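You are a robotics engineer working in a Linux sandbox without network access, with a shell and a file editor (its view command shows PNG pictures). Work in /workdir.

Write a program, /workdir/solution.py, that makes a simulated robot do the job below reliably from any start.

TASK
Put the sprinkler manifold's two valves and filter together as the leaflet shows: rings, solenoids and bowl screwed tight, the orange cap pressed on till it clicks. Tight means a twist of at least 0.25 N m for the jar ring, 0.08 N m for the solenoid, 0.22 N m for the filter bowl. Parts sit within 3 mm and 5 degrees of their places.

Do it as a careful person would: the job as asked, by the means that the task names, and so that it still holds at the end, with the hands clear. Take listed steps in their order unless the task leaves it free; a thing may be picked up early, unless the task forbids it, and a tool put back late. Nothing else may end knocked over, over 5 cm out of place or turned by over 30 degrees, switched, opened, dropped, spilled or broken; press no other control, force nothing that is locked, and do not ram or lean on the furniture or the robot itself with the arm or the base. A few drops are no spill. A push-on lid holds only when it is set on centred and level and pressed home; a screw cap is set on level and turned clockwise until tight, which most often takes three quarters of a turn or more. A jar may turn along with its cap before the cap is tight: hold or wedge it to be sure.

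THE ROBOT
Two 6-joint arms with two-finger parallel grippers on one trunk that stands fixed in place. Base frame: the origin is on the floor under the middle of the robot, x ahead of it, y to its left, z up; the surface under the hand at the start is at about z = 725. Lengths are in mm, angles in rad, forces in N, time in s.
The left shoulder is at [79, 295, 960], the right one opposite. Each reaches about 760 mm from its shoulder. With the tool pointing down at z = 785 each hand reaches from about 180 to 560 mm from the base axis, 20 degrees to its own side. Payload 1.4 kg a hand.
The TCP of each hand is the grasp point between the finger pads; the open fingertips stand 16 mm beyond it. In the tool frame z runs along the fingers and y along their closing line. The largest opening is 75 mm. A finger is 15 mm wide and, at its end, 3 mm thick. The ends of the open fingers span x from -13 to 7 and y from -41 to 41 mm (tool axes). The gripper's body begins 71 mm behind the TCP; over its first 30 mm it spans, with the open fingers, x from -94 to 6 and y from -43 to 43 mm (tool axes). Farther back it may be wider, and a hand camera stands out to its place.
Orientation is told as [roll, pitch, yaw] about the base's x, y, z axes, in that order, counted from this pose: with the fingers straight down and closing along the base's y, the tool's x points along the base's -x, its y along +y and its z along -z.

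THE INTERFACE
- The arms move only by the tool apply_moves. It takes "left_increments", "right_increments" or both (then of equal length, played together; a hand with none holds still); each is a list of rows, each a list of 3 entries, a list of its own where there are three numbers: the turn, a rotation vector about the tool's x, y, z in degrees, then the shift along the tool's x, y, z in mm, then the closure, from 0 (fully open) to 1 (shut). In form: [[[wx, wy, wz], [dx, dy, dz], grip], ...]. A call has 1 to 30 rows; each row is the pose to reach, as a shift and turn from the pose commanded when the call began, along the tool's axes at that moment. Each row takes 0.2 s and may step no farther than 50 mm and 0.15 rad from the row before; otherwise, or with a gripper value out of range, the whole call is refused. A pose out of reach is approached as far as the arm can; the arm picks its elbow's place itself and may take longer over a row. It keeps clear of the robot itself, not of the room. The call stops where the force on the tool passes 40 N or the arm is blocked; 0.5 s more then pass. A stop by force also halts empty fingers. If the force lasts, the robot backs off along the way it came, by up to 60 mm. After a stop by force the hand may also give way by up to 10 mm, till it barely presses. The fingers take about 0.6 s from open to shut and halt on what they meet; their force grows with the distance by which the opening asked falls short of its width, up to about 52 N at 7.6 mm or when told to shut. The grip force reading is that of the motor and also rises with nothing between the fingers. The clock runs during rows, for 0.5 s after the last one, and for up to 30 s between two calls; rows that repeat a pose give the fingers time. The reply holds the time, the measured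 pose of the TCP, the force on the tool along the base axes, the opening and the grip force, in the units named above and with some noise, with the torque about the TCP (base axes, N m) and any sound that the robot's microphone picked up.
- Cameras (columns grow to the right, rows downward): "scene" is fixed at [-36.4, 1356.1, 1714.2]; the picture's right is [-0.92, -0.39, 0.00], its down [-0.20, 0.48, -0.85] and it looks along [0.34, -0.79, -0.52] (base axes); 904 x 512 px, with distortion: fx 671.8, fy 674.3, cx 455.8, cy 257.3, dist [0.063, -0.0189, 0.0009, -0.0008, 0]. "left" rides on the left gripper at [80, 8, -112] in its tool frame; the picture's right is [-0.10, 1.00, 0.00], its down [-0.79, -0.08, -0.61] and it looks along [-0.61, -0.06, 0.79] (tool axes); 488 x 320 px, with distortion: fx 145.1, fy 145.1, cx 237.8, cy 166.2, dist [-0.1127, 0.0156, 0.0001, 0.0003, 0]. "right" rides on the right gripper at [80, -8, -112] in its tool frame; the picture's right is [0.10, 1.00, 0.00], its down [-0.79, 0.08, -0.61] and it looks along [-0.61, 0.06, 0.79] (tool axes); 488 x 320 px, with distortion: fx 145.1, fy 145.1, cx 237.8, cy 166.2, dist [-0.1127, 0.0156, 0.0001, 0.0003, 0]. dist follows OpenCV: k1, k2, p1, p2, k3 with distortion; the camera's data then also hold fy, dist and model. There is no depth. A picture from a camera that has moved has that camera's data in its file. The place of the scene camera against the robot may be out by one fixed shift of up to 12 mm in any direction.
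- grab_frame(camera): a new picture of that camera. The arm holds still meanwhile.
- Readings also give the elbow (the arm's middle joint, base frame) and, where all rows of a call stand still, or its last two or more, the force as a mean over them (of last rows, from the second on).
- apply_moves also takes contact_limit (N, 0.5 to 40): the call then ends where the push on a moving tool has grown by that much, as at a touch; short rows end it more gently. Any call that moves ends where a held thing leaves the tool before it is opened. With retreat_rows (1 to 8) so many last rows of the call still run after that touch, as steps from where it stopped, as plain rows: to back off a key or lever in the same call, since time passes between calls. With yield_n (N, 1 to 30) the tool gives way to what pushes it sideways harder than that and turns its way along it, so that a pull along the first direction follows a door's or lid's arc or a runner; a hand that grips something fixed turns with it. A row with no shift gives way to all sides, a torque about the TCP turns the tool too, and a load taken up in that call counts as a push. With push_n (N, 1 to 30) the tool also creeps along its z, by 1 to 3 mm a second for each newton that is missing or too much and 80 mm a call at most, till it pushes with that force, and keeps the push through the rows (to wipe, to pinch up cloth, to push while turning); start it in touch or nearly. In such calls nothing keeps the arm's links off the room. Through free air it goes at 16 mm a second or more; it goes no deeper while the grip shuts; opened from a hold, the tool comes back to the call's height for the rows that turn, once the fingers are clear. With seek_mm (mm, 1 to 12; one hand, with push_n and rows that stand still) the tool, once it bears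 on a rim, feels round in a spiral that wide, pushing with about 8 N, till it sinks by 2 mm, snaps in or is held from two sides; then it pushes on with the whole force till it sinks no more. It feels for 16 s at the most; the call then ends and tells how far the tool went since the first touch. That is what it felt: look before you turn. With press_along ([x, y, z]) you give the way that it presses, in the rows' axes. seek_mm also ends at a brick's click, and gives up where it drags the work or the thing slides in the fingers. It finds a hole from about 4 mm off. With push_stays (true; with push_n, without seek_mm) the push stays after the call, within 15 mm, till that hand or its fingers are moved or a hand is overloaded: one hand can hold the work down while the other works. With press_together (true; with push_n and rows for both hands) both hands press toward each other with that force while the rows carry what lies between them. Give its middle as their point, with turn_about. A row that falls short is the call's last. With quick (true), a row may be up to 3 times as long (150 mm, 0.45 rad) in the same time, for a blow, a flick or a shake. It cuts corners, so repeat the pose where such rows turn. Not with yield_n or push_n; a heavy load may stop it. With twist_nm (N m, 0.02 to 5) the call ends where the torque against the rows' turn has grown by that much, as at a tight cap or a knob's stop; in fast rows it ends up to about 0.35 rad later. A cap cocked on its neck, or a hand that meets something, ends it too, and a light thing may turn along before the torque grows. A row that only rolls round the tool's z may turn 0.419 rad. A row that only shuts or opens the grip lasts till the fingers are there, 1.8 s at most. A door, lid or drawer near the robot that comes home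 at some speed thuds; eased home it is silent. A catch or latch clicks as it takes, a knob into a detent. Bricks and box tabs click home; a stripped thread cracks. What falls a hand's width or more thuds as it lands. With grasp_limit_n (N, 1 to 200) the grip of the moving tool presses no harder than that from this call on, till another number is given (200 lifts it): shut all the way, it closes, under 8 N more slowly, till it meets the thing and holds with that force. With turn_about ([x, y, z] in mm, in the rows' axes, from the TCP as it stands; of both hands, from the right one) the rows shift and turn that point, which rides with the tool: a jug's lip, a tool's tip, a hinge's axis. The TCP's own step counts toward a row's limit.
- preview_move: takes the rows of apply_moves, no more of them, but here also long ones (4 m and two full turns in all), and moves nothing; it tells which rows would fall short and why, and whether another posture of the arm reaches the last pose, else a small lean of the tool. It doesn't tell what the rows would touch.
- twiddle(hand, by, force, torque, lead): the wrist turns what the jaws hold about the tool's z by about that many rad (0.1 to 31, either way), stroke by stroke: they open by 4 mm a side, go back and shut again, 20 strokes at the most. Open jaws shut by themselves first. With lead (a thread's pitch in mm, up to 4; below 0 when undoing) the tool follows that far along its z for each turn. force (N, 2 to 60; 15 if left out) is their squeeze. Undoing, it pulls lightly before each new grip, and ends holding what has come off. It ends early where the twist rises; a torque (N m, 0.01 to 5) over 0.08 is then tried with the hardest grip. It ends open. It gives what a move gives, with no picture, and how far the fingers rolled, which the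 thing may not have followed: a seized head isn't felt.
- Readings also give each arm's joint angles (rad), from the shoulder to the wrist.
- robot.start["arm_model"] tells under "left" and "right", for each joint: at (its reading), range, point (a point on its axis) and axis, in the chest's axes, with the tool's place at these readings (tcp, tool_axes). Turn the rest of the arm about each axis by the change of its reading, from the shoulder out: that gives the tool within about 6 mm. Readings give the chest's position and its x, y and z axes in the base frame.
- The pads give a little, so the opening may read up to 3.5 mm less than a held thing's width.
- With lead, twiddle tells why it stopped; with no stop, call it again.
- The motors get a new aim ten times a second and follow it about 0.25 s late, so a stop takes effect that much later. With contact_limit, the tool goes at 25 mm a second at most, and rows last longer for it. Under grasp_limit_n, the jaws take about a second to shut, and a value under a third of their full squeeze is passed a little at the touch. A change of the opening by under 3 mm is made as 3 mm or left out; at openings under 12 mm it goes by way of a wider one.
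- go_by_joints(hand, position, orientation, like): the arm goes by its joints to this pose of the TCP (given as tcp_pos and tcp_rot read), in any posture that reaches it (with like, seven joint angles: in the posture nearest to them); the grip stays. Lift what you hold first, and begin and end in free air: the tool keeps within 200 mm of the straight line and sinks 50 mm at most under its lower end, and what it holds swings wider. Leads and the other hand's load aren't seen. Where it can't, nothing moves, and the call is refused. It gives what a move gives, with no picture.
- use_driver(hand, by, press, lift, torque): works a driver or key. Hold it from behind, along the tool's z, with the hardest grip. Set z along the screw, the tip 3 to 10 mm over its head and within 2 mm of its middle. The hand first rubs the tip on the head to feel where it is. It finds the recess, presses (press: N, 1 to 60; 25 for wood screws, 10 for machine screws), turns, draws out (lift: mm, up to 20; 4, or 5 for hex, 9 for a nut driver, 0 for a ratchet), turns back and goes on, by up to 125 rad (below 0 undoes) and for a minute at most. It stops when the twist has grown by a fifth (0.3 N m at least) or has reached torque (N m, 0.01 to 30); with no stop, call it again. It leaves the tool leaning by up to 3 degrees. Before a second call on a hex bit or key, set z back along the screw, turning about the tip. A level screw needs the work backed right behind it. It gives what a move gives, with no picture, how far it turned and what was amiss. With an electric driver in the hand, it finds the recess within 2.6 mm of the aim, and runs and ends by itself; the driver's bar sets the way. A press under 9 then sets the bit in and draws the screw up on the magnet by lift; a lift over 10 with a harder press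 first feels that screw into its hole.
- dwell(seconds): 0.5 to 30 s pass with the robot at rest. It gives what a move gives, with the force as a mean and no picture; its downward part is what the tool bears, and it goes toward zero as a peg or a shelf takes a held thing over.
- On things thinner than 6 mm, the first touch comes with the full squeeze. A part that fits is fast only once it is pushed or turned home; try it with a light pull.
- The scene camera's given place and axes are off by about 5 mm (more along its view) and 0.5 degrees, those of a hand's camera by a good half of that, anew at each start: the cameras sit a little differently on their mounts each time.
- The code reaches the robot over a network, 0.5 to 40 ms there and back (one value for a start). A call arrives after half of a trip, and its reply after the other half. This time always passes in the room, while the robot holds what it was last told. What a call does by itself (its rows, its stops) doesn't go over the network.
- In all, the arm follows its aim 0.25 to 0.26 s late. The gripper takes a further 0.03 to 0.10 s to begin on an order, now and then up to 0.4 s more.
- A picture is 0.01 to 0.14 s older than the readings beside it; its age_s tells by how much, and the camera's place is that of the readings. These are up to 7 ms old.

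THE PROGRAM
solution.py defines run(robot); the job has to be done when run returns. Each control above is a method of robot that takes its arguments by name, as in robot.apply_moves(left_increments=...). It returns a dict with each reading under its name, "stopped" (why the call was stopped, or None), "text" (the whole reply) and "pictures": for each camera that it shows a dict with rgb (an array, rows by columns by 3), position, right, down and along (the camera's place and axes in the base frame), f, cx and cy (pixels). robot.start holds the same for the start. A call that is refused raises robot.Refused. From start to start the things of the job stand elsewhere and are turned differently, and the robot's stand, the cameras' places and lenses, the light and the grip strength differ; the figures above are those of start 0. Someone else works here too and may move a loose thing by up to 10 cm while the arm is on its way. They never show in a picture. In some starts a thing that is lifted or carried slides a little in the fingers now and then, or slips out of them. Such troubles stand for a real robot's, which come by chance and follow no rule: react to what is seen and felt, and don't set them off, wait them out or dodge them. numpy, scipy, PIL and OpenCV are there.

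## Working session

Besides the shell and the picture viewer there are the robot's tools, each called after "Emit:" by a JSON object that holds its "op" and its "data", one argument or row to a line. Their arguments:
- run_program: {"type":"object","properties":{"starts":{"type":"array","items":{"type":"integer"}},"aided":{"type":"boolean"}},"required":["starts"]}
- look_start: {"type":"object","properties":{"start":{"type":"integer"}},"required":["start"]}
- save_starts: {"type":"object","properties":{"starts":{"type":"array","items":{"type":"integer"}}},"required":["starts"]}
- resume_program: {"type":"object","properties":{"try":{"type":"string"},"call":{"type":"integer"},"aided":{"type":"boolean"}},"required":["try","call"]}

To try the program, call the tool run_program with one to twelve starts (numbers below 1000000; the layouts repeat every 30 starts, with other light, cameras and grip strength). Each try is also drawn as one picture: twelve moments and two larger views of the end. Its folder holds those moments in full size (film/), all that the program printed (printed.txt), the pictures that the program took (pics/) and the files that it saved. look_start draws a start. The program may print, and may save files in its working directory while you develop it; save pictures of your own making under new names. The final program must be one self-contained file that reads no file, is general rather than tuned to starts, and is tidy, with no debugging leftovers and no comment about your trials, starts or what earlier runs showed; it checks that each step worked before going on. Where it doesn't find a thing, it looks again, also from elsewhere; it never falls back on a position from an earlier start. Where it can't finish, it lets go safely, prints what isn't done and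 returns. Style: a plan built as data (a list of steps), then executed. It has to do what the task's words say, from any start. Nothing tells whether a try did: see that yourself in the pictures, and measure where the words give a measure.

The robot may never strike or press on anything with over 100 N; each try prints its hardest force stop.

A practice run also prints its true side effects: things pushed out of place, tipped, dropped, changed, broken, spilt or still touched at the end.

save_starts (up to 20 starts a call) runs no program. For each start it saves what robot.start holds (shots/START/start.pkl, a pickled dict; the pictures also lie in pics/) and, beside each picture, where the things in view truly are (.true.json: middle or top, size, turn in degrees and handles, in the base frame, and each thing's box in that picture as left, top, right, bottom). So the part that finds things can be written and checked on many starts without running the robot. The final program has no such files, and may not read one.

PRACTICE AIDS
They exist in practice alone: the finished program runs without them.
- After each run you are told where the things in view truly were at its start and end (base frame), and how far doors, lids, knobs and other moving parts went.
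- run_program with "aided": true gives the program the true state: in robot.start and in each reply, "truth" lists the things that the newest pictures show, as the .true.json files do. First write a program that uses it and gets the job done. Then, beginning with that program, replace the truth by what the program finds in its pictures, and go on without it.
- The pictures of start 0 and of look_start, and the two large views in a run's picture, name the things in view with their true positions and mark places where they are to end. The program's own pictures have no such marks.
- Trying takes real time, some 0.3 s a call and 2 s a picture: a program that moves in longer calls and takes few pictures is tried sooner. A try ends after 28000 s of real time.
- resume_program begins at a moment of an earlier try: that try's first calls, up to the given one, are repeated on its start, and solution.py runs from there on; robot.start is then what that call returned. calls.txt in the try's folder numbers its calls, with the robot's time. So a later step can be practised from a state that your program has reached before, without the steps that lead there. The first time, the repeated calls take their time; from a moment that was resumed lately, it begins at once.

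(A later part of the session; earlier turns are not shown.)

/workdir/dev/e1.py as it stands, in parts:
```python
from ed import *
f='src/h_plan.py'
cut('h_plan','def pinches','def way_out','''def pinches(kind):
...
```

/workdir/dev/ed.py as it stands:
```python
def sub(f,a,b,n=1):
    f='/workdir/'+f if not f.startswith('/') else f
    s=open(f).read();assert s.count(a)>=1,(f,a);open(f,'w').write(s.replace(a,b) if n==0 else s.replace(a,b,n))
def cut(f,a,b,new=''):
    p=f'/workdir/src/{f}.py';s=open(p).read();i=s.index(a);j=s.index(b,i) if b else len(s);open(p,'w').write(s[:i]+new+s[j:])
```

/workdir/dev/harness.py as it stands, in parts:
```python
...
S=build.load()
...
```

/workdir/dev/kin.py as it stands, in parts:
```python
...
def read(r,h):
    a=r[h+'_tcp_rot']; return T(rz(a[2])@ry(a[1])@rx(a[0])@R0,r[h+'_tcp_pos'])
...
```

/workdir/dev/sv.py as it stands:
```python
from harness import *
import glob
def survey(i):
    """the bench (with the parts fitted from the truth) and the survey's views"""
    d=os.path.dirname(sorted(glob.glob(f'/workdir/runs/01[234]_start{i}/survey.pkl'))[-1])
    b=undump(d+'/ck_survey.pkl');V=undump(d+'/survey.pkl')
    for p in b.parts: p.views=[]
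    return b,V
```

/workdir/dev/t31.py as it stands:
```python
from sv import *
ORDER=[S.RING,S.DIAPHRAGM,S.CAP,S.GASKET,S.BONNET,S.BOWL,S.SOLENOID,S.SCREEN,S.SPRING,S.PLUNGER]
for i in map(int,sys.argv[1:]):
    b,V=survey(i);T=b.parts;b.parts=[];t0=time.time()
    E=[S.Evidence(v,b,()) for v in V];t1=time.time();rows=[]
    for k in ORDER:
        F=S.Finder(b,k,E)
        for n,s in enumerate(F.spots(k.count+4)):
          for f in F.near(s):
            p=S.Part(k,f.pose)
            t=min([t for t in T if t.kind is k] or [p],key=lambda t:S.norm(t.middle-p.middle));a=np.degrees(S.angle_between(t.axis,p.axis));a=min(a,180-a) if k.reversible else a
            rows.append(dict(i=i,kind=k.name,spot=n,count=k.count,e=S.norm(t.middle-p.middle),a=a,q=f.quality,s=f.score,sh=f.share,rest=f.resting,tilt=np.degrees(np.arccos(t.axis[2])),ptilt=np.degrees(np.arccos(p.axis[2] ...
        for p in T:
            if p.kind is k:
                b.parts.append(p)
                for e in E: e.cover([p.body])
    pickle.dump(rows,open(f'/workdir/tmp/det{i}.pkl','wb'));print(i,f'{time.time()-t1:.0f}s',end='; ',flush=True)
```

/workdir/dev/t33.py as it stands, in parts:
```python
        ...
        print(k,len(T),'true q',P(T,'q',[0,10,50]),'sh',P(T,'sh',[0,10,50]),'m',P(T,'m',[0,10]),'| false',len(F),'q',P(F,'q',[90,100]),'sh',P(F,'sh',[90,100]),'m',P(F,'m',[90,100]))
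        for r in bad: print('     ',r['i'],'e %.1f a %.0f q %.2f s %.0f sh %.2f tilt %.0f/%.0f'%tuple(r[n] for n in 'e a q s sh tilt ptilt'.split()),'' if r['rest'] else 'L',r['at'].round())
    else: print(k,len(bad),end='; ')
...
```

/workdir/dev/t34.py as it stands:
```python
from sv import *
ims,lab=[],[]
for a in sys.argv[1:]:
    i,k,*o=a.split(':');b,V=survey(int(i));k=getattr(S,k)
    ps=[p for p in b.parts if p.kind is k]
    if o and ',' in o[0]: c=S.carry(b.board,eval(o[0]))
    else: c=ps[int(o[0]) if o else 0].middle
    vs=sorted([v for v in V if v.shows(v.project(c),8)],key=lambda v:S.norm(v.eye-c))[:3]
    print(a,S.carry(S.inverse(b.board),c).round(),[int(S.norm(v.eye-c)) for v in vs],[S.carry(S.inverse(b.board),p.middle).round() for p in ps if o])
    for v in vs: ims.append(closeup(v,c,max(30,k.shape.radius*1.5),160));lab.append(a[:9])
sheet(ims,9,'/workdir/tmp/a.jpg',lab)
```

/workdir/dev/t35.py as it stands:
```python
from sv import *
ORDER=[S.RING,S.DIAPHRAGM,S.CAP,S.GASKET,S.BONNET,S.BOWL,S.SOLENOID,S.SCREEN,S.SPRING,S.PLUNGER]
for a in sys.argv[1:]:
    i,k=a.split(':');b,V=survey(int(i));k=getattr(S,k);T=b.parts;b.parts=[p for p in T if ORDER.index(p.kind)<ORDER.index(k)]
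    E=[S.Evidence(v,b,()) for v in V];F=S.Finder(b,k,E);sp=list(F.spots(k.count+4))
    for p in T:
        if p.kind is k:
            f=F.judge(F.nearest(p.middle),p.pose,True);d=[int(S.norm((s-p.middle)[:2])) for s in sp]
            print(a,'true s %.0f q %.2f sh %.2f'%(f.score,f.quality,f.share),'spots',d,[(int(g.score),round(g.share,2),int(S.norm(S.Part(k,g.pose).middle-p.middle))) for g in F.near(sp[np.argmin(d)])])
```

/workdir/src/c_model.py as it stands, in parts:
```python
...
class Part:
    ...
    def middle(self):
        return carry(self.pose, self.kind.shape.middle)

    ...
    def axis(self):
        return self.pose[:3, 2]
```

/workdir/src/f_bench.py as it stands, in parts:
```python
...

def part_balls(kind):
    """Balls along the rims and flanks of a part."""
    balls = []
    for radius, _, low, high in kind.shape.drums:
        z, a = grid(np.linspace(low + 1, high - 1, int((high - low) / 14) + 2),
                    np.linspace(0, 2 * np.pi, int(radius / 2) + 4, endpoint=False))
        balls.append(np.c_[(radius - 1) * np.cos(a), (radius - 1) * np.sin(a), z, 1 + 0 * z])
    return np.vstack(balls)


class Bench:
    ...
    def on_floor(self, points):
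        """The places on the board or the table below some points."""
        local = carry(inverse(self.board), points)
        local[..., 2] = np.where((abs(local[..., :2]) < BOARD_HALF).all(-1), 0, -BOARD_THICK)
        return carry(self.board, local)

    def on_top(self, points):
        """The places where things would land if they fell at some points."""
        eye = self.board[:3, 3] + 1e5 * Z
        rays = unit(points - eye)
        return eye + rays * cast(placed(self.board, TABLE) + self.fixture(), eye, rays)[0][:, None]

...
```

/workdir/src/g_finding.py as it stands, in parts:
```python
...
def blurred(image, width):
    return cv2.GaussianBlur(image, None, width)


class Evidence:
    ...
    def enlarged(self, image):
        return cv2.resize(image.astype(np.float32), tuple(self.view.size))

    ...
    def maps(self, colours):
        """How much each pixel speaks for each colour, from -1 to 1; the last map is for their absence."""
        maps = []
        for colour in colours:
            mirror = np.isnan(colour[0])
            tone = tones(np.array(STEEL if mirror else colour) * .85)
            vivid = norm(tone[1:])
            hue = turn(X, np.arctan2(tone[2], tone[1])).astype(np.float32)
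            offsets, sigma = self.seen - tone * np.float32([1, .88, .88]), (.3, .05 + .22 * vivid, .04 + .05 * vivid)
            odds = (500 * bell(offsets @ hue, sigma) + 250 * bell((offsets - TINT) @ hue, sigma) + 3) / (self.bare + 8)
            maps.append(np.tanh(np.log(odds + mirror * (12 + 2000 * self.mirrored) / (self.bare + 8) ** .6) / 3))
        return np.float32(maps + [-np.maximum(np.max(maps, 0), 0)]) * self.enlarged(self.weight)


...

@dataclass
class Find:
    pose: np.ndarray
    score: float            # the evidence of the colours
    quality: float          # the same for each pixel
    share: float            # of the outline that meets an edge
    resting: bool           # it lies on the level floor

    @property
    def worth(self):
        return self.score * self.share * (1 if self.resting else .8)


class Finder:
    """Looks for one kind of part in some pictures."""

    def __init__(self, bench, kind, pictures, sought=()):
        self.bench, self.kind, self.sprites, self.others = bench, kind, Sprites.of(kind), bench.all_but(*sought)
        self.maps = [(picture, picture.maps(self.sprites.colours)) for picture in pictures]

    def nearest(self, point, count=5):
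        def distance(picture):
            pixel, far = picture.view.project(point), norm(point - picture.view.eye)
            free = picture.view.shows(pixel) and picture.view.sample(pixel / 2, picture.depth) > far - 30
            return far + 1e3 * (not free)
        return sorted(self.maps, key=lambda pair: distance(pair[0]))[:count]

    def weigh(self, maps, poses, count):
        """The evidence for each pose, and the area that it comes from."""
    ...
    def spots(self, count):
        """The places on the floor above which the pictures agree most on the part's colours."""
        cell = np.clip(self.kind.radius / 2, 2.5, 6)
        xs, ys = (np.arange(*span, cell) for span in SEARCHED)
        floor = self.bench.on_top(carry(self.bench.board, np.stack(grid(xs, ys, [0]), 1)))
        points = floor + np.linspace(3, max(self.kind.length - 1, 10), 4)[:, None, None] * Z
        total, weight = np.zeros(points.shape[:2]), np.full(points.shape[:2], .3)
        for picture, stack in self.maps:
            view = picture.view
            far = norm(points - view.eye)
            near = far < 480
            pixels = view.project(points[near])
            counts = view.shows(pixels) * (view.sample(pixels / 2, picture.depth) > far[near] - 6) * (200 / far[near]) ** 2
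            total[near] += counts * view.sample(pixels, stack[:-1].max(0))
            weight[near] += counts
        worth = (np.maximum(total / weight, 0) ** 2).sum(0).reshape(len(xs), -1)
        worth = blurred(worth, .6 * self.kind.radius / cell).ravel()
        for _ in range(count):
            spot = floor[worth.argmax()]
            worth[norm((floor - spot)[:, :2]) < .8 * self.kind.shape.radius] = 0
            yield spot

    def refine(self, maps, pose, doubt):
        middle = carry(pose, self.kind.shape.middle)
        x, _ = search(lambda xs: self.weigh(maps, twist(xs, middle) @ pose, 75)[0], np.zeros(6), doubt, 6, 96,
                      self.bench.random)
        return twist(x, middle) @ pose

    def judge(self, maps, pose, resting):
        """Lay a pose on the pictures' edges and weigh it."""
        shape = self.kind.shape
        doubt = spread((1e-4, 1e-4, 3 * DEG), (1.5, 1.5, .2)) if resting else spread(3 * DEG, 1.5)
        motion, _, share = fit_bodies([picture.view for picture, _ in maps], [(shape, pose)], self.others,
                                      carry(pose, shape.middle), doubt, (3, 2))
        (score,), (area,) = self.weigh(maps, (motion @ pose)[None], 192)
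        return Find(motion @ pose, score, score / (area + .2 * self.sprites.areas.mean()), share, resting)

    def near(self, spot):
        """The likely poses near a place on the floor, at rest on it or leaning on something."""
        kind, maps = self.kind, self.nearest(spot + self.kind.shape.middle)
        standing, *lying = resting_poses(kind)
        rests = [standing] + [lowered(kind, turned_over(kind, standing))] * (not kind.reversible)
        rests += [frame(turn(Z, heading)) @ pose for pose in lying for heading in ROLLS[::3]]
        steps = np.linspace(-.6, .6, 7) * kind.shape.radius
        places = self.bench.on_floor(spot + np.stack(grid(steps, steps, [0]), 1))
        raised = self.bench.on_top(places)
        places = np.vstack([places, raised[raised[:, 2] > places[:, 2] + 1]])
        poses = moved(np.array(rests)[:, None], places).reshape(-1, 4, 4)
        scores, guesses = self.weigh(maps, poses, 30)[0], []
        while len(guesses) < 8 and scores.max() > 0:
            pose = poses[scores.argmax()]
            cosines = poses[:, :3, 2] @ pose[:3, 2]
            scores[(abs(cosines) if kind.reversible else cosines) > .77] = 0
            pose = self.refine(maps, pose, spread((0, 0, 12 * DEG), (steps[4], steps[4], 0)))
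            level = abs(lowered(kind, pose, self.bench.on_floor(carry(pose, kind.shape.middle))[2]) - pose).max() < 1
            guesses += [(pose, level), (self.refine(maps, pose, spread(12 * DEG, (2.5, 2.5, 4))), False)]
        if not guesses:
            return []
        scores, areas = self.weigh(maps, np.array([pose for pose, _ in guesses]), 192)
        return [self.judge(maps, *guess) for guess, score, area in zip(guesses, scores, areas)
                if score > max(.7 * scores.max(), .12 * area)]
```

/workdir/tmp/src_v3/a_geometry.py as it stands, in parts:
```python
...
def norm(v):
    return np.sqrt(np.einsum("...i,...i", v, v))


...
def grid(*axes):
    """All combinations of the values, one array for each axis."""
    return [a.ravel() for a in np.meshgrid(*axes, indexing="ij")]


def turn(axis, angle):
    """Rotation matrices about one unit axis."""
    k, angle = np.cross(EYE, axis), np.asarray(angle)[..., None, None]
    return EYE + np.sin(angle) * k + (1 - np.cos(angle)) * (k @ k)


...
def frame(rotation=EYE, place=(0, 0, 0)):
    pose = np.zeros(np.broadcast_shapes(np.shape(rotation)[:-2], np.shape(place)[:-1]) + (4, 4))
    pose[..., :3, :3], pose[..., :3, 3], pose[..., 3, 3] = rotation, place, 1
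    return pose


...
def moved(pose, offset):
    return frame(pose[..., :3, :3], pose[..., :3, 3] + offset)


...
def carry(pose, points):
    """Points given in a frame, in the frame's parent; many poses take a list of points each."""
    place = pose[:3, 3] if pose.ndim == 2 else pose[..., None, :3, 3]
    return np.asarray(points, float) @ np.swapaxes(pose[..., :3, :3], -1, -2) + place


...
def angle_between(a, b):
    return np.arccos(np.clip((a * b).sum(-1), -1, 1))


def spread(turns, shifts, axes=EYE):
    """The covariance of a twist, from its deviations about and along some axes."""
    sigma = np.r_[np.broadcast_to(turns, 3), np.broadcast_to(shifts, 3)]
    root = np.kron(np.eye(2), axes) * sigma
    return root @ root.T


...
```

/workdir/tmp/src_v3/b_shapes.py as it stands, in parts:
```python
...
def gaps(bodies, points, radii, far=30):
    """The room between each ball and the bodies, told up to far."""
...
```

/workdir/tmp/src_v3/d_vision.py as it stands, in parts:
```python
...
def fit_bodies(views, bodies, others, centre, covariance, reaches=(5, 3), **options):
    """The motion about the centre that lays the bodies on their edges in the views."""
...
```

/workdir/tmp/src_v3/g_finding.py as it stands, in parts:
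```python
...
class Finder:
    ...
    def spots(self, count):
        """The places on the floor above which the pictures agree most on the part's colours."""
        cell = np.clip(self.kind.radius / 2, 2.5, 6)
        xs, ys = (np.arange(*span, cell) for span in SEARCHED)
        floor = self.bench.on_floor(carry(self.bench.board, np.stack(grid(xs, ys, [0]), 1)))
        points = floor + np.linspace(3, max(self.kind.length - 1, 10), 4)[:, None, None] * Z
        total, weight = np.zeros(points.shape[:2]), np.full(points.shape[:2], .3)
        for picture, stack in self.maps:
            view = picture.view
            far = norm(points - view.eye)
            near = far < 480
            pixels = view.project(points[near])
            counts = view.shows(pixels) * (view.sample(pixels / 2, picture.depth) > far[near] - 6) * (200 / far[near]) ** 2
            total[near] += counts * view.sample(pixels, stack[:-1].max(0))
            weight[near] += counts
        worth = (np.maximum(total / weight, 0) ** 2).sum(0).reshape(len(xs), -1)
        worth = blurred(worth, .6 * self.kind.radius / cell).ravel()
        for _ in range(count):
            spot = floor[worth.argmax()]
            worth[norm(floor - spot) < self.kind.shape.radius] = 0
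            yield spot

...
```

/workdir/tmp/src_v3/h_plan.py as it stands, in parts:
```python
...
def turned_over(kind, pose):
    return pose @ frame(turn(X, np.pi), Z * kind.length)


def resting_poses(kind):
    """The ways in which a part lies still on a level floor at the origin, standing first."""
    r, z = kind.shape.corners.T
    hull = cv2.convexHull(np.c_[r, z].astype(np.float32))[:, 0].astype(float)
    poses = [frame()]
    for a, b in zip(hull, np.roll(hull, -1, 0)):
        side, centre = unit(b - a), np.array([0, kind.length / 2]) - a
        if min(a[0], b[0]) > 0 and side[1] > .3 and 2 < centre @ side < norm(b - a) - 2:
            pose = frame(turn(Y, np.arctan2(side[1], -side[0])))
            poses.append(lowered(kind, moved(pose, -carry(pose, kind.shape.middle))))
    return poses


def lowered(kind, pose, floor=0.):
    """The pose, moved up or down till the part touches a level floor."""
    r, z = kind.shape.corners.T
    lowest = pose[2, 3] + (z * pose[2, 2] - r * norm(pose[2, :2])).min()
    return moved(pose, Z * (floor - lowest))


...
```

```bash
cd /workdir/dev; python - <<'E'
from ed import *
sub('src/g_finding.py','''        floor = self.bench.on_top(carry(self.bench.board, np.stack(grid(xs, ys, [0]), 1)))
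        points = floor + np.linspace(3, max(self.kind.length - 1, 10), 4)''','''        floor = self.bench.on_floor(carry(self.bench.board, np.stack(grid(xs, ys, [0]), 1)))
        top = self.bench.on_top(floor)
        floor = np.where(top[:, 2:] > floor[:, 2:] + 15, top, floor)
        points = floor + np.linspace(3, max(self.kind.length - 1, 11), 4)''')
sub('src/g_finding.py','''steps = np.linspace(-.6, .6, 7) * kind.shape.radius''','''steps = np.linspace(-.8, .8, 9) * kind.shape.radius''')
sub('src/g_finding.py','(steps[4], steps[4], 0)','(steps[5], steps[5], 0)')
sub('src/g_finding.py','.12 * area)]','.08 * area)]')
E
python t35.py 12:SCREEN 1:GASKET 8:RING 18:PLUNGER 20:PLUNGER 26:PLUNGER 25:SPRING 10:SPRING 13:BONNET | sed 's/np.float64//g'
```

```text
12:SCREEN true s 418 q 0.13 sh 0.24 spots [6, 587, 228, 309, 472] []
1:GASKET true s 474 q 0.34 sh 0.45 spots [145, 415, 164, 144, 166] [(132, (0.01), 148)]
8:RING true s 2677 q 0.68 sh 0.33 spots [183, 205, 204, 187, 170, 164] [(2844, (0.47), 190), (2819, (0.47), 190)]
8:RING true s 2849 q 0.69 sh 0.47 spots [8, 16, 23, 21, 32, 28] [(2845, (0.46), 0), (2818, (0.47), 0), (1504, (0.27), 0)]
18:PLUNGER true s 143 q 0.31 sh 0.69 spots [35, 214, 220, 216, 399, 226] [(294, (0.73), 35), (285, (0.75), 34)]
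18:PLUNGER true s 294 q 0.58 sh 0.73 spots [0, 234, 237, 238, 388, 242] [(294, (0.72), 0), (285, (0.75), 0)]
20:PLUNGER true s 155 q 0.39 sh 0.66 spots [38, 388, 380, 394, 399, 406] [(314, (0.66), 39), (314, (0.68), 39)]
20:PLUNGER true s 315 q 0.62 sh 0.66 spots [1, 398, 400, 403, 407, 413] [(314, (0.66), 0), (314, (0.68), 0)]
26:PLUNGER true s 301 q 0.58 sh 0.70 spots [1, 231, 238, 205, 223, 247] [(301, (0.7), 0), (289, (0.75), 1)]
26:PLUNGER true s 138 q 0.34 sh 0.69 spots [42, 257, 262, 239, 250, 272] [(301, (0.69), 43), (281, (0.75), 43)]
25:SPRING true s 109 q 0.19 sh 0.51 spots [137, 84, 146, 128, 82, 84] []
25:SPRING true s 241 q 0.42 sh 0.48 spots [2, 61, 9, 8, 70, 55] [(241, (0.49), 0), (240, (0.49), 0), (145, (0.47), 4), (197, (0.33), 7), (172, (0.41), 4), (237, (0.46), 4)]
10:SPRING true s 212 q 0.36 sh 0.56 spots [50, 549, 42, 544, 55, 536] [(299, (0.55), 50), (279, (0.57), 50), (281, (0.57), 50)]
10:SPRING true s 298 q 0.48 sh 0.55 spots [1, 505, 8, 500, 8, 492] [(298, (0.55), 0), (279, (0.57), 0), (199, (0.52), 3), (250, (0.43), 1), (164, (0.5), 4)]
13:BONNET true s 2225 q 0.37 sh 0.35 spots [582, 608, 562, 597, 75, 568] [(2501, (0.35), 81), (2650, (0.38), 81), (1723, (0.17), 80)]
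13:BONNET true s 2514 q 0.41 sh 0.36 spots [501, 527, 480, 516, 7, 487] [(2500, (0.35), 0), (2652, (0.37), 2)]
```

```bash
cd /workdir/dev; python - <<'E'
from ed import *
s=open('/workdir/src/g_finding.py').read()
a=s.index('    def near(self, spot)')
s=s[:a]+'''    def rests(self, spot):
        """The ways to rest near a spot, with their scores."""
        kind, steps = self.kind, np.linspace(-.8, .8, 9) * self.kind.shape.radius
        standing, *lying = resting_poses(kind)
        rests = [standing] + [lowered(kind, turned_over(kind, standing))] * (not kind.reversible)
        rests += [frame(turn(Z, heading)) @ pose for pose in lying for heading in ROLLS[:36 >> kind.reversible:3]]
        places = self.bench.on_floor(spot + np.stack(grid(steps, steps, [0]), 1))
        raised = self.bench.on_top(places)
        places = np.vstack([places, raised[raised[:, 2] > places[:, 2] + 1]])
        poses = moved(np.array(rests)[:, None], places).reshape(-1, 4, 4)
        return poses, self.weigh(self.nearest(spot + kind.shape.middle), poses, 30)[0]

    def best_of(self, poses, scores):
        """The best pose that can be made of some rough ones, lying level or leaning on something."""
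        kind, maps, guesses = self.kind, self.nearest(carry(poses[scores.argmax()], self.kind.shape.middle)), []
        for _ in range(4):
            pose = poses[scores.argmax()]
            cosines = poses[:, :3, 2] @ pose[:3, 2]
            scores = np.where((abs(cosines) if kind.reversible else cosines) > .77, -np.inf, scores)
            pose = self.refine(maps, pose, spread((0, 0, 12 * DEG), (kind.shape.radius / 5,) * 2 + (0,)))
            guesses += [(pose, abs(self.clearance(pose)) < 1), (self.refine(maps, pose, spread(12 * DEG, (2.5, 2.5, 4))), False)]
        scores, areas = self.weigh(maps, np.array([pose for pose, _ in guesses]), 192)
        scores *= [self.clearance(pose) > -4 for pose, _ in guesses]
        return [self.judge(maps, *guess) for guess, score, area in zip(guesses, scores, areas)
                if score > max(.7 * scores.max(), .08 * area)]

    def clearance(self, pose):
        """How far a pose is above the floor that is under its middle."""
        return pose[2, 3] - lowered(self.kind, pose, self.bench.on_floor(carry(pose, self.kind.shape.middle))[2])[2, 3]

    def anywhere(self, count):
        """Finds at the likeliest places."""
        places = []
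        for poses, scores in sorted(map(self.rests, self.spots(24)), key=lambda pair: -pair[1].max()):
            place = carry(poses[scores.argmax()], self.kind.shape.middle)
            if len(places) < count and scores.max() > 0 and all(norm(place - p) > 1.5 * self.kind.radius for p in places):
                places.append(place)
                yield self.best_of(poses, scores)
'''
s=s.replace('''        worth = blurred(worth, .6 * self.kind.radius / cell).ravel()
''','''        worth = (blurred(worth, .6 * self.kind.radius / cell) - .7 * blurred(worth, 2 * self.kind.radius / cell)).ravel()
''').replace('self.kind.shape.radius] = 0\n','self.kind.shape.radius] = -np.inf\n')
open('/workdir/src/g_finding.py','w').write(s)
sub('dev/t31.py','''for n,s in enumerate(F.spots(k.count+4)):
          for f in F.near(s):''','''for n,fs in enumerate(F.anywhere(k.count+3)):
          for f in fs:''')
E
time (OMP_NUM_THREADS=1 python t31.py $(seq 0 2 29) & OMP_NUM_THREADS=1 python t31.py $(seq 1 2 29); wait) >/dev/null;python t33.py 's*sh**2*(1 if rest else .75)' v
```

```text
jar ring 60 true q [0.26 0.61 0.65] sh [0.2  0.36 0.43] m [0.07 0.22] | false 0 q [0. 0.] sh [0. 0.] m [0. 0.]
      1 e 1.9 a 21 q 0.43 s 1061 sh 0.21 tilt 21/0  [122. 316.   9.]
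      13 e 5.2 a 3 q 0.26 s 1199 sh 0.26 tilt 0/3 L [ 84. 196.  13.]
      26 e 4.0 a 20 q 0.45 s 1266 sh 0.20 tilt 20/0  [128. 315.   9.]
diaphragm 60 true q [0.57 0.62 0.65] sh [0.39 0.44 0.49] m [0.24 0.28] | false 25 q [0.14 0.21] sh [0.06 0.09] m [0.01 0.01]
      11 e 1.9 a 13 q 0.57 s 1092 sh 0.46 tilt 55/43  [-150.  281.    6.]
orange cap 30 true q [0.38 0.53 0.67] sh [0.29 0.35 0.43] m [0.14 0.18] | false 61 q [0.25 0.34] sh [0.08 0.12] m [0.01 0.02]
      3 e 0.3 a 180 q 0.59 s 602 sh 0.42 tilt 180/0  [-173. -150.   -4.]
      7 e 2.3 a 24 q 0.50 s 276 sh 0.29 tilt 91/90  [-121. -335.   -0.]
      10 e 0.5 a 180 q 0.45 s 376 sh 0.32 tilt 180/0  [-171. -314.   -4.]
      14 e 0.2 a 180 q 0.55 s 561 sh 0.42 tilt 180/0  [-176. -161.   -4.]
gasket 30 true q [0.18 0.25 0.3 ] sh [0.31 0.4  0.46] m [0.06 0.1 ] | false 5 q [0.16 0.21] sh [0.04 0.04] m [0.   0.01]
bonnet 60 true q [0.37 0.55 0.69] sh [0.34 0.39 0.47] m [0.13 0.23] | false 33 q [0.34 0.41] sh [0.18 0.23] m [0.06 0.07]
   too few filter bowl 2
filter bowl 25 true q [0.37 0.45 0.49] sh [0.23 0.48 0.55] m [0.11 0.21] | false 5 q [0.45 0.49] sh [0.35 0.42] m [0.15 0.17]
      8 e 10.1 a 5 q 0.46 s 3386 sh 0.23 tilt 89/85  [  23. -309.   27.]
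      11 e 14.9 a 172 q 0.49 s 2696 sh 0.23 tilt 89/85  [  95. -333.   16.]
      12 e 53.4 a 141 q 0.15 s 531 sh 0.07 tilt 89/85  [  33. -361.   16.]
      17 e 17.1 a 167 q 0.26 s 837 sh 0.25 tilt 88/85  [ 141. -248.   16.]
      26 e 7.3 a 12 q 0.39 s 3008 sh 0.43 tilt 95/85  [  54. -280.   28.]
      28 e 13.3 a 6 q 0.40 s 2170 sh 0.42 tilt 88/85  [ 115. -288.   27.]
solenoid 60 true q [0.17 0.3  0.42] sh [0.35 0.39 0.44] m [0.06 0.12] | false 97 q [0.22 0.25] sh [0.21 0.29] m [0.04 0.06]
filter screen 29 true q [0.28 0.35 0.4 ] sh [0.15 0.27 0.33] m [0.06 0.1 ] | false 73 q [0.21 0.25] sh [0.09 0.26] m [0.01 0.03]
      12 e 559.5 a 90 q 0.16 s 124 sh 0.02 tilt 0/90  [ 90. 287.  13.]
spring 59 true q [0.12 0.36 0.48] sh [0.37 0.45 0.51] m [0.05 0.18] | false 37 q [0.41 0.51] sh [0.69 0.78] m [0.08 0.14]
      8 e 3.2 a 78 q 0.47 s 365 sh 0.46 tilt 0/78 L [-135.  -92.   12.]
      20 e 2.4 a 14 q 0.17 s 128 sh 0.43 tilt 87/90  [-164.   79.   -5.]
plunger 58 true q [0.19 0.34 0.51] sh [0.55 0.62 0.69] m [0.12 0.24] | false 76 q [0.39 0.44] sh [0.34 0.44] m [0.12 0.14]
17/workdir/dev/t31.py:12: RuntimeWarning: invalid value encountered in arccos
  rows.append(dict(i=i,kind=k.name,spot=n,count=k.count,e=S.norm(t.middle-p.middle),a=a,q=f.quality,s=f.score,sh=f.share,rest=f.resting,tilt=np.degrees(np.arccos(t.axis[2])),ptilt=np.degrees(np.arccos(p.axis[2])),at=S.carry(S.inverse(b.board),p.middle),ntrue=sum(t.kind is k for t in T),rad=k.radius))

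real	4m4.306s
user	8m1.030s
sys	0m0.729s
```

```bash
cd /workdir/dev; python - <<'E'
from ed import *
cut('g_finding','@dataclass\nclass Find:','class Finder:','''@dataclass
class Find:
    pose: np.ndarray
    score: float            # the evidence of the colours
    quality: float          # the same for each pixel
    share: float            # of the outline that meets an edge
    ease: float             # how readily a part would stay in that pose

    @property
    def worth(self):
        return self.score * self.share ** 2 * self.ease


''')
cut('g_finding','    def judge(self','    def rests(','''    def ease(self, pose):
        """1 on the level floor, less if it leans on something or on nothing, 0 inside something."""
        points = carry(pose, part_balls(self.kind)[:, :3])
        floors = self.bench.on_floor(points)[:, 2]
        if np.ptp(floors) < 1 and any(abs(rest[2] + [0, 0, 0, floors[0]] - pose[2])[2:] @ [12, 1] < .8 for rest in self.levels):
            return 1
        if gaps(self.others, points, 1).min() < -4:
            return 0
        return .85 if np.ptp(floors) > 1 or gaps(self.others, points[points[:, 2] > floors + 4.5], 1).min() < 2.5 else .55

    def judge(self, maps, pose):
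        """Lay a pose on the pictures' edges and weigh it."""
        shape, ease = self.kind.shape, self.ease(pose)
        doubt = spread((1e-4, 1e-4, 3 * DEG), (1.5, 1.5, .2)) if ease == 1 else spread(3 * DEG, 1.5)
        motion, _, share = fit_bodies([picture.view for picture, _ in maps], [(shape, pose)], self.others,
                                      carry(pose, shape.middle), doubt, (3, 2))
        (score,), (area,) = self.weigh(maps, (motion @ pose)[None], 192)
        return Find(motion @ pose, score, score / (area + .2 * self.sprites.areas.mean()), share, ease)

''')
sub('src/g_finding.py','''        standing, *lying = resting_poses(kind)
        rests = [standing] + [lowered(kind, turned_over(kind, standing))] * (not kind.reversible)
        rests += [frame(turn(Z, heading)) @ pose for pose in lying for heading in ROLLS[:36 >> kind.reversible:3]]
''','''        rests = self.levels[:2] + [frame(turn(Z, heading)) @ pose for pose in self.levels[2:] for heading in ROLLS[::3]]
''')
sub('src/g_finding.py','''        self.maps = [(picture''','''        self.levels = [lowered(kind, turned_over(kind, frame()))] + resting_poses(kind)
        self.maps = [(picture''')
sub('src/g_finding.py','''[(pose, abs(self.clearance(pose)) < 1), (self.refine(maps, pose, spread(12 * DEG, (2.5, 2.5, 4))), False)]
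        scores, areas = self.weigh(maps, np.array([pose for pose, _ in guesses]), 192)
        scores *= [self.clearance(pose) > -4 for pose, _ in guesses]
        return [self.judge(maps, *guess)''','''[pose, self.refine(maps, pose, spread(12 * DEG, (2.5, 2.5, 4)) + slide)]
        scores, areas = self.weigh(maps, np.array(guesses), 192)
        scores *= [self.ease(pose) > 0 for pose in guesses]
        return [self.judge(maps, guess)''')
sub('src/g_finding.py','''            pose = self.refine(maps, pose, spread((0, 0, 12 * DEG), (kind.shape.radius / 5,) * 2 + (0,)))''','''            pose = self.refine(maps, pose, spread((0, 0, 12 * DEG), 0) + slide)''')
sub('src/g_finding.py','''        for _ in range(4):
            pose = poses''','''        slide = spread(0, (1 - Z) * kind.shape.radius / 6)
        for _ in range(4):
            pose = poses''')
sub('src/g_finding.py','''        guesses += [pose''','''        guesses += [pose''')
cut('g_finding','    def clearance(','    def anywhere(')
sub('src/g_finding.py','''            maps.append(np.tanh(np.log(odds + mirror * (12 + 2000 * self.mirrored) / (self.bare + 8) ** .6) / 3))
        return np.float32(maps + [-np.maximum(np.max(maps, 0), 0)]) * self.enlarged(self.weight)''','''            maps.append(np.log(odds + mirror * (12 + 2000 * self.mirrored) / (self.bare + 8) ** .6))
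        best = np.maximum(np.max(maps, 0), 0)
        maps = np.tanh(np.float32(maps + [-best]) / 3) - np.float32([.12 * np.minimum(best - m, best) for m in maps] + [0 * best])
        return maps * self.enlarged(self.weight)''')
sub('src/f_bench.py','def part_balls','@cache\ndef part_balls')
sub('dev/t31.py','rest=f.resting','rest=f.ease');sub('dev/t31.py','np.arccos(p.axis[2])','S.angle_between(p.axis,S.Z)');sub('dev/t33.py',"'' if r['rest'] else 'L'","r['rest']")
E
time (OMP_NUM_THREADS=1 python t31.py $(seq 0 2 29) & OMP_NUM_THREADS=1 python t31.py $(seq 1 2 29); wait) >/dev/null;python t33.py 's*sh**2*rest' v
```

```text
jar ring 60 true q [0.21 0.6  0.65] sh [0.24 0.39 0.43] m [0.05 0.23] | false 0 q [0. 0.] sh [0. 0.] m [0. 0.]
diaphragm 60 true q [0.56 0.6  0.64] sh [0.39 0.44 0.49] m [0.24 0.28] | false 14 q [0.14 0.16] sh [0.06 0.08] m [0.01 0.01]
      3 e 0.5 a 9 q 0.61 s 1207 sh 0.47 tilt 0/9 1 [-161.  269.    1.]
      6 e 0.2 a 8 q 0.63 s 1771 sh 0.47 tilt 0/8 1 [-82. 297.  13.]
      7 e 0.5 a 10 q 0.67 s 1856 sh 0.49 tilt 0/10 1 [-168.  159.    1.]
      27 e 1.6 a 10 q 0.68 s 1804 sh 0.41 tilt 10/0 True [-154.  192.    1.]
orange cap 30 true q [0.38 0.49 0.68] sh [0.28 0.33 0.43] m [0.13 0.18] | false 60 q [0.23 0.32] sh [0.08 0.11] m [0.01 0.02]
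      3 e 0.3 a 180 q 0.52 s 538 sh 0.42 tilt 180/0 1 [-173. -150.   -4.]
      7 e 2.1 a 21 q 0.48 s 262 sh 0.28 tilt 91/90 1 [-121. -336.   -0.]
      14 e 0.2 a 180 q 0.49 s 504 sh 0.42 tilt 180/0 1 [-176. -161.   -4.]
      23 e 1.1 a 18 q 0.63 s 590 sh 0.32 tilt 92/90 True [-152. -208.   -0.]
gasket 30 true q [0.19 0.26 0.32] sh [0.33 0.41 0.48] m [0.06 0.11] | false 6 q [0.16 0.2 ] sh [0.03 0.04] m [0. 0.]
bonnet 60 true q [0.35 0.53 0.68] sh [0.35 0.4  0.47] m [0.12 0.21] | false 21 q [0.27 0.32] sh [0.18 0.22] m [0.05 0.06]
   too few filter bowl 2
filter bowl 29 true q [0.34 0.39 0.48] sh [0.29 0.36 0.55] m [0.12 0.14] | false 1 q [0.08 0.08] sh [0.07 0.07] m [0.01 0.01]
      23 e 5.9 a 10 q 0.40 s 3019 sh 0.29 tilt 95/85 True [  81. -279.   28.]
      25 e 6.2 a 11 q 0.40 s 2267 sh 0.34 tilt 95/85 True [ 113. -239.   28.]
      27 e 9.8 a 13 q 0.43 s 2588 sh 0.34 tilt 94/85 True [ 113. -285.   28.]
      29 e 6.4 a 11 q 0.38 s 3210 sh 0.38 tilt 95/85 True [  71. -239.   28.]
solenoid 60 true q [0.15 0.27 0.4 ] sh [0.29 0.39 0.44] m [0.05 0.11] | false 89 q [0.21 0.28] sh [0.23 0.32] m [0.04 0.05]
      27 e 4.1 a 22 q 0.33 s 1111 sh 0.29 tilt 68/90 True [-162.  120.    1.]
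filter screen 30 true q [0.09 0.3  0.39] sh [0.15 0.25 0.32] m [0.02 0.09] | false 64 q [0.22 0.28] sh [0.08 0.26] m [0.01 0.03]
spring 59 true q [0.12 0.37 0.48] sh [0.37 0.46 0.5 ] m [0.06 0.18] | false 26 q [0.47 0.48] sh [0.66 0.83] m [0.09 0.15]
      8 e 2.8 a 79 q 0.48 s 370 sh 0.46 tilt 0/79 0.85 [-135.  -92.   11.]
      22 e 2.9 a 63 q 0.46 s 226 sh 0.59 tilt 0/117 0.85 [-190.  -36.   -0.]
      28 e 0.8 a 10 q 0.12 s 90 sh 0.48 tilt 89/90 1 [-145.  -63.   -5.]
plunger 58 true q [0.19 0.34 0.5 ] sh [0.55 0.62 0.69] m [0.12 0.24] | false 78 q [0.39 0.43] sh [0.35 0.45] m [0.12 0.15]
16Traceback (most recent call last):
  File "/workdir/dev/t31.py", line 8, in <module>
    for n,fs in enumerate(F.anywhere(k.count+3)):
                ~~~~~~~~~^^^^^^^^^^^^^^^^^^^^^^^
  File "/workdir/src/g_finding.py", line 234, in anywhere
    yield self.best_of(poses, scores)
          ~~~~~~~~~~~~^^^^^^^^^^^^^^^
  File "/workdir/src/g_finding.py", line 223, in best_of
    scores *= [self.ease(pose) > 0 for pose in guesses]
               ~~~~~~~~~^^^^^^
  File "/workdir/src/g_finding.py", line 191, in ease
    return .85 if np.ptp(floors) > 1 or gaps(self.others, points[points[:, 2] > floors + 4.5], 1).min() < 2.5 else .55
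                                        ~~~~^^^^^^^^^^^^^^^^^^^^^^^^^^^^^^^^^^^^^^^^^^^^^^^^^^^^^
  File "/workdir/src/b_shapes.py", line 136, in gaps
    low, high = flat.min(0) - radii.max() - far, flat.max(0) + radii.max() + far
                ~~~~~~~~^^^
    return umr_minimum(a, axis, None, out, keepdims, initial, where)
ValueError: zero-size array to reduction operation minimum which has no identity

real	4m3.064s
user	7m6.721s
sys	0m1.063s
```

```bash
cd /workdir/dev; python - <<'E'
from ed import *
sub('src/h_plan.py','np.arctan2(side[1], -side[0])','np.arctan2(side[1], side[0])')
cut('g_finding','        if np.ptp(floors) < 1 and','    def judge(','''        tilt, height = angle_between(pose[:3, 2], Z), pose[2, 3] - floors[0]
        if np.ptp(floors) < 1 and any(abs(angle_between(rest[:3, 2], Z) - tilt) < 2 * DEG and abs(rest[2, 3] - height) < 1
                                      for rest in self.levels):
            return 1
        room = gaps(self.others, points, 1)
        leans = np.ptp(floors) > 1 or (room[points[:, 2] > floors + 4.5] < 2.5).any()
        return 0 if room.min() < -4 else .85 if leans else .55

''')
E
python - <<'E'
from harness import *
for k in S.KINDS: print(k.name,[round(np.degrees(np.arccos(p[2,2]))) for p in S.resting_poses(k)],end='; ')
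E
python t34.py 3:CAP 14:CAP 10:CAP 7:CAP 23:CAP 0:CAP 8:SPRING:-135,-92,11 22:SPRING:-190,-36,0 28:SPRING:-145,-63,-5
```

```text
diaphragm [0, 137]; spring [0, 90]; bonnet [0]; jar ring [0, 90]; plunger [0, 90]; solenoid [0, 90]; gasket [0]; filter screen [0, 90]; filter bowl [0, 95]; orange cap [0, 90]; 3:CAP [-173. -150.   -5.] [266, 281, 371] []
14:CAP [-176. -161.   -4.] [269, 277, 371] []
10:CAP [-171. -314.   -5.] [241, 317, 501] []
7:CAP [-120. -338.   -0.] [250, 340, 525] []
23:CAP [-153. -208.   -0.] [254, 286, 426] []
0:CAP [-126. -257.    7.] [233, 253, 301] []
8:SPRING:-135,-92,11 [-135.  -92.   11.] [224, 231, 278] [array([-135.,  -94.,    9.]), array([-198.,   43.,   -3.])]
22:SPRING:-190,-36,0 [-190.  -36.    0.] [240, 254, 278] [array([-190.,  -35.,   -3.]), array([ -20., -147.,    9.])]
28:SPRING:-145,-63,-5 [-145.  -63.   -5.] [242, 243, 288] [array([-146.,  -63.,   -5.]), array([ -72., -171.,    9.])]
```

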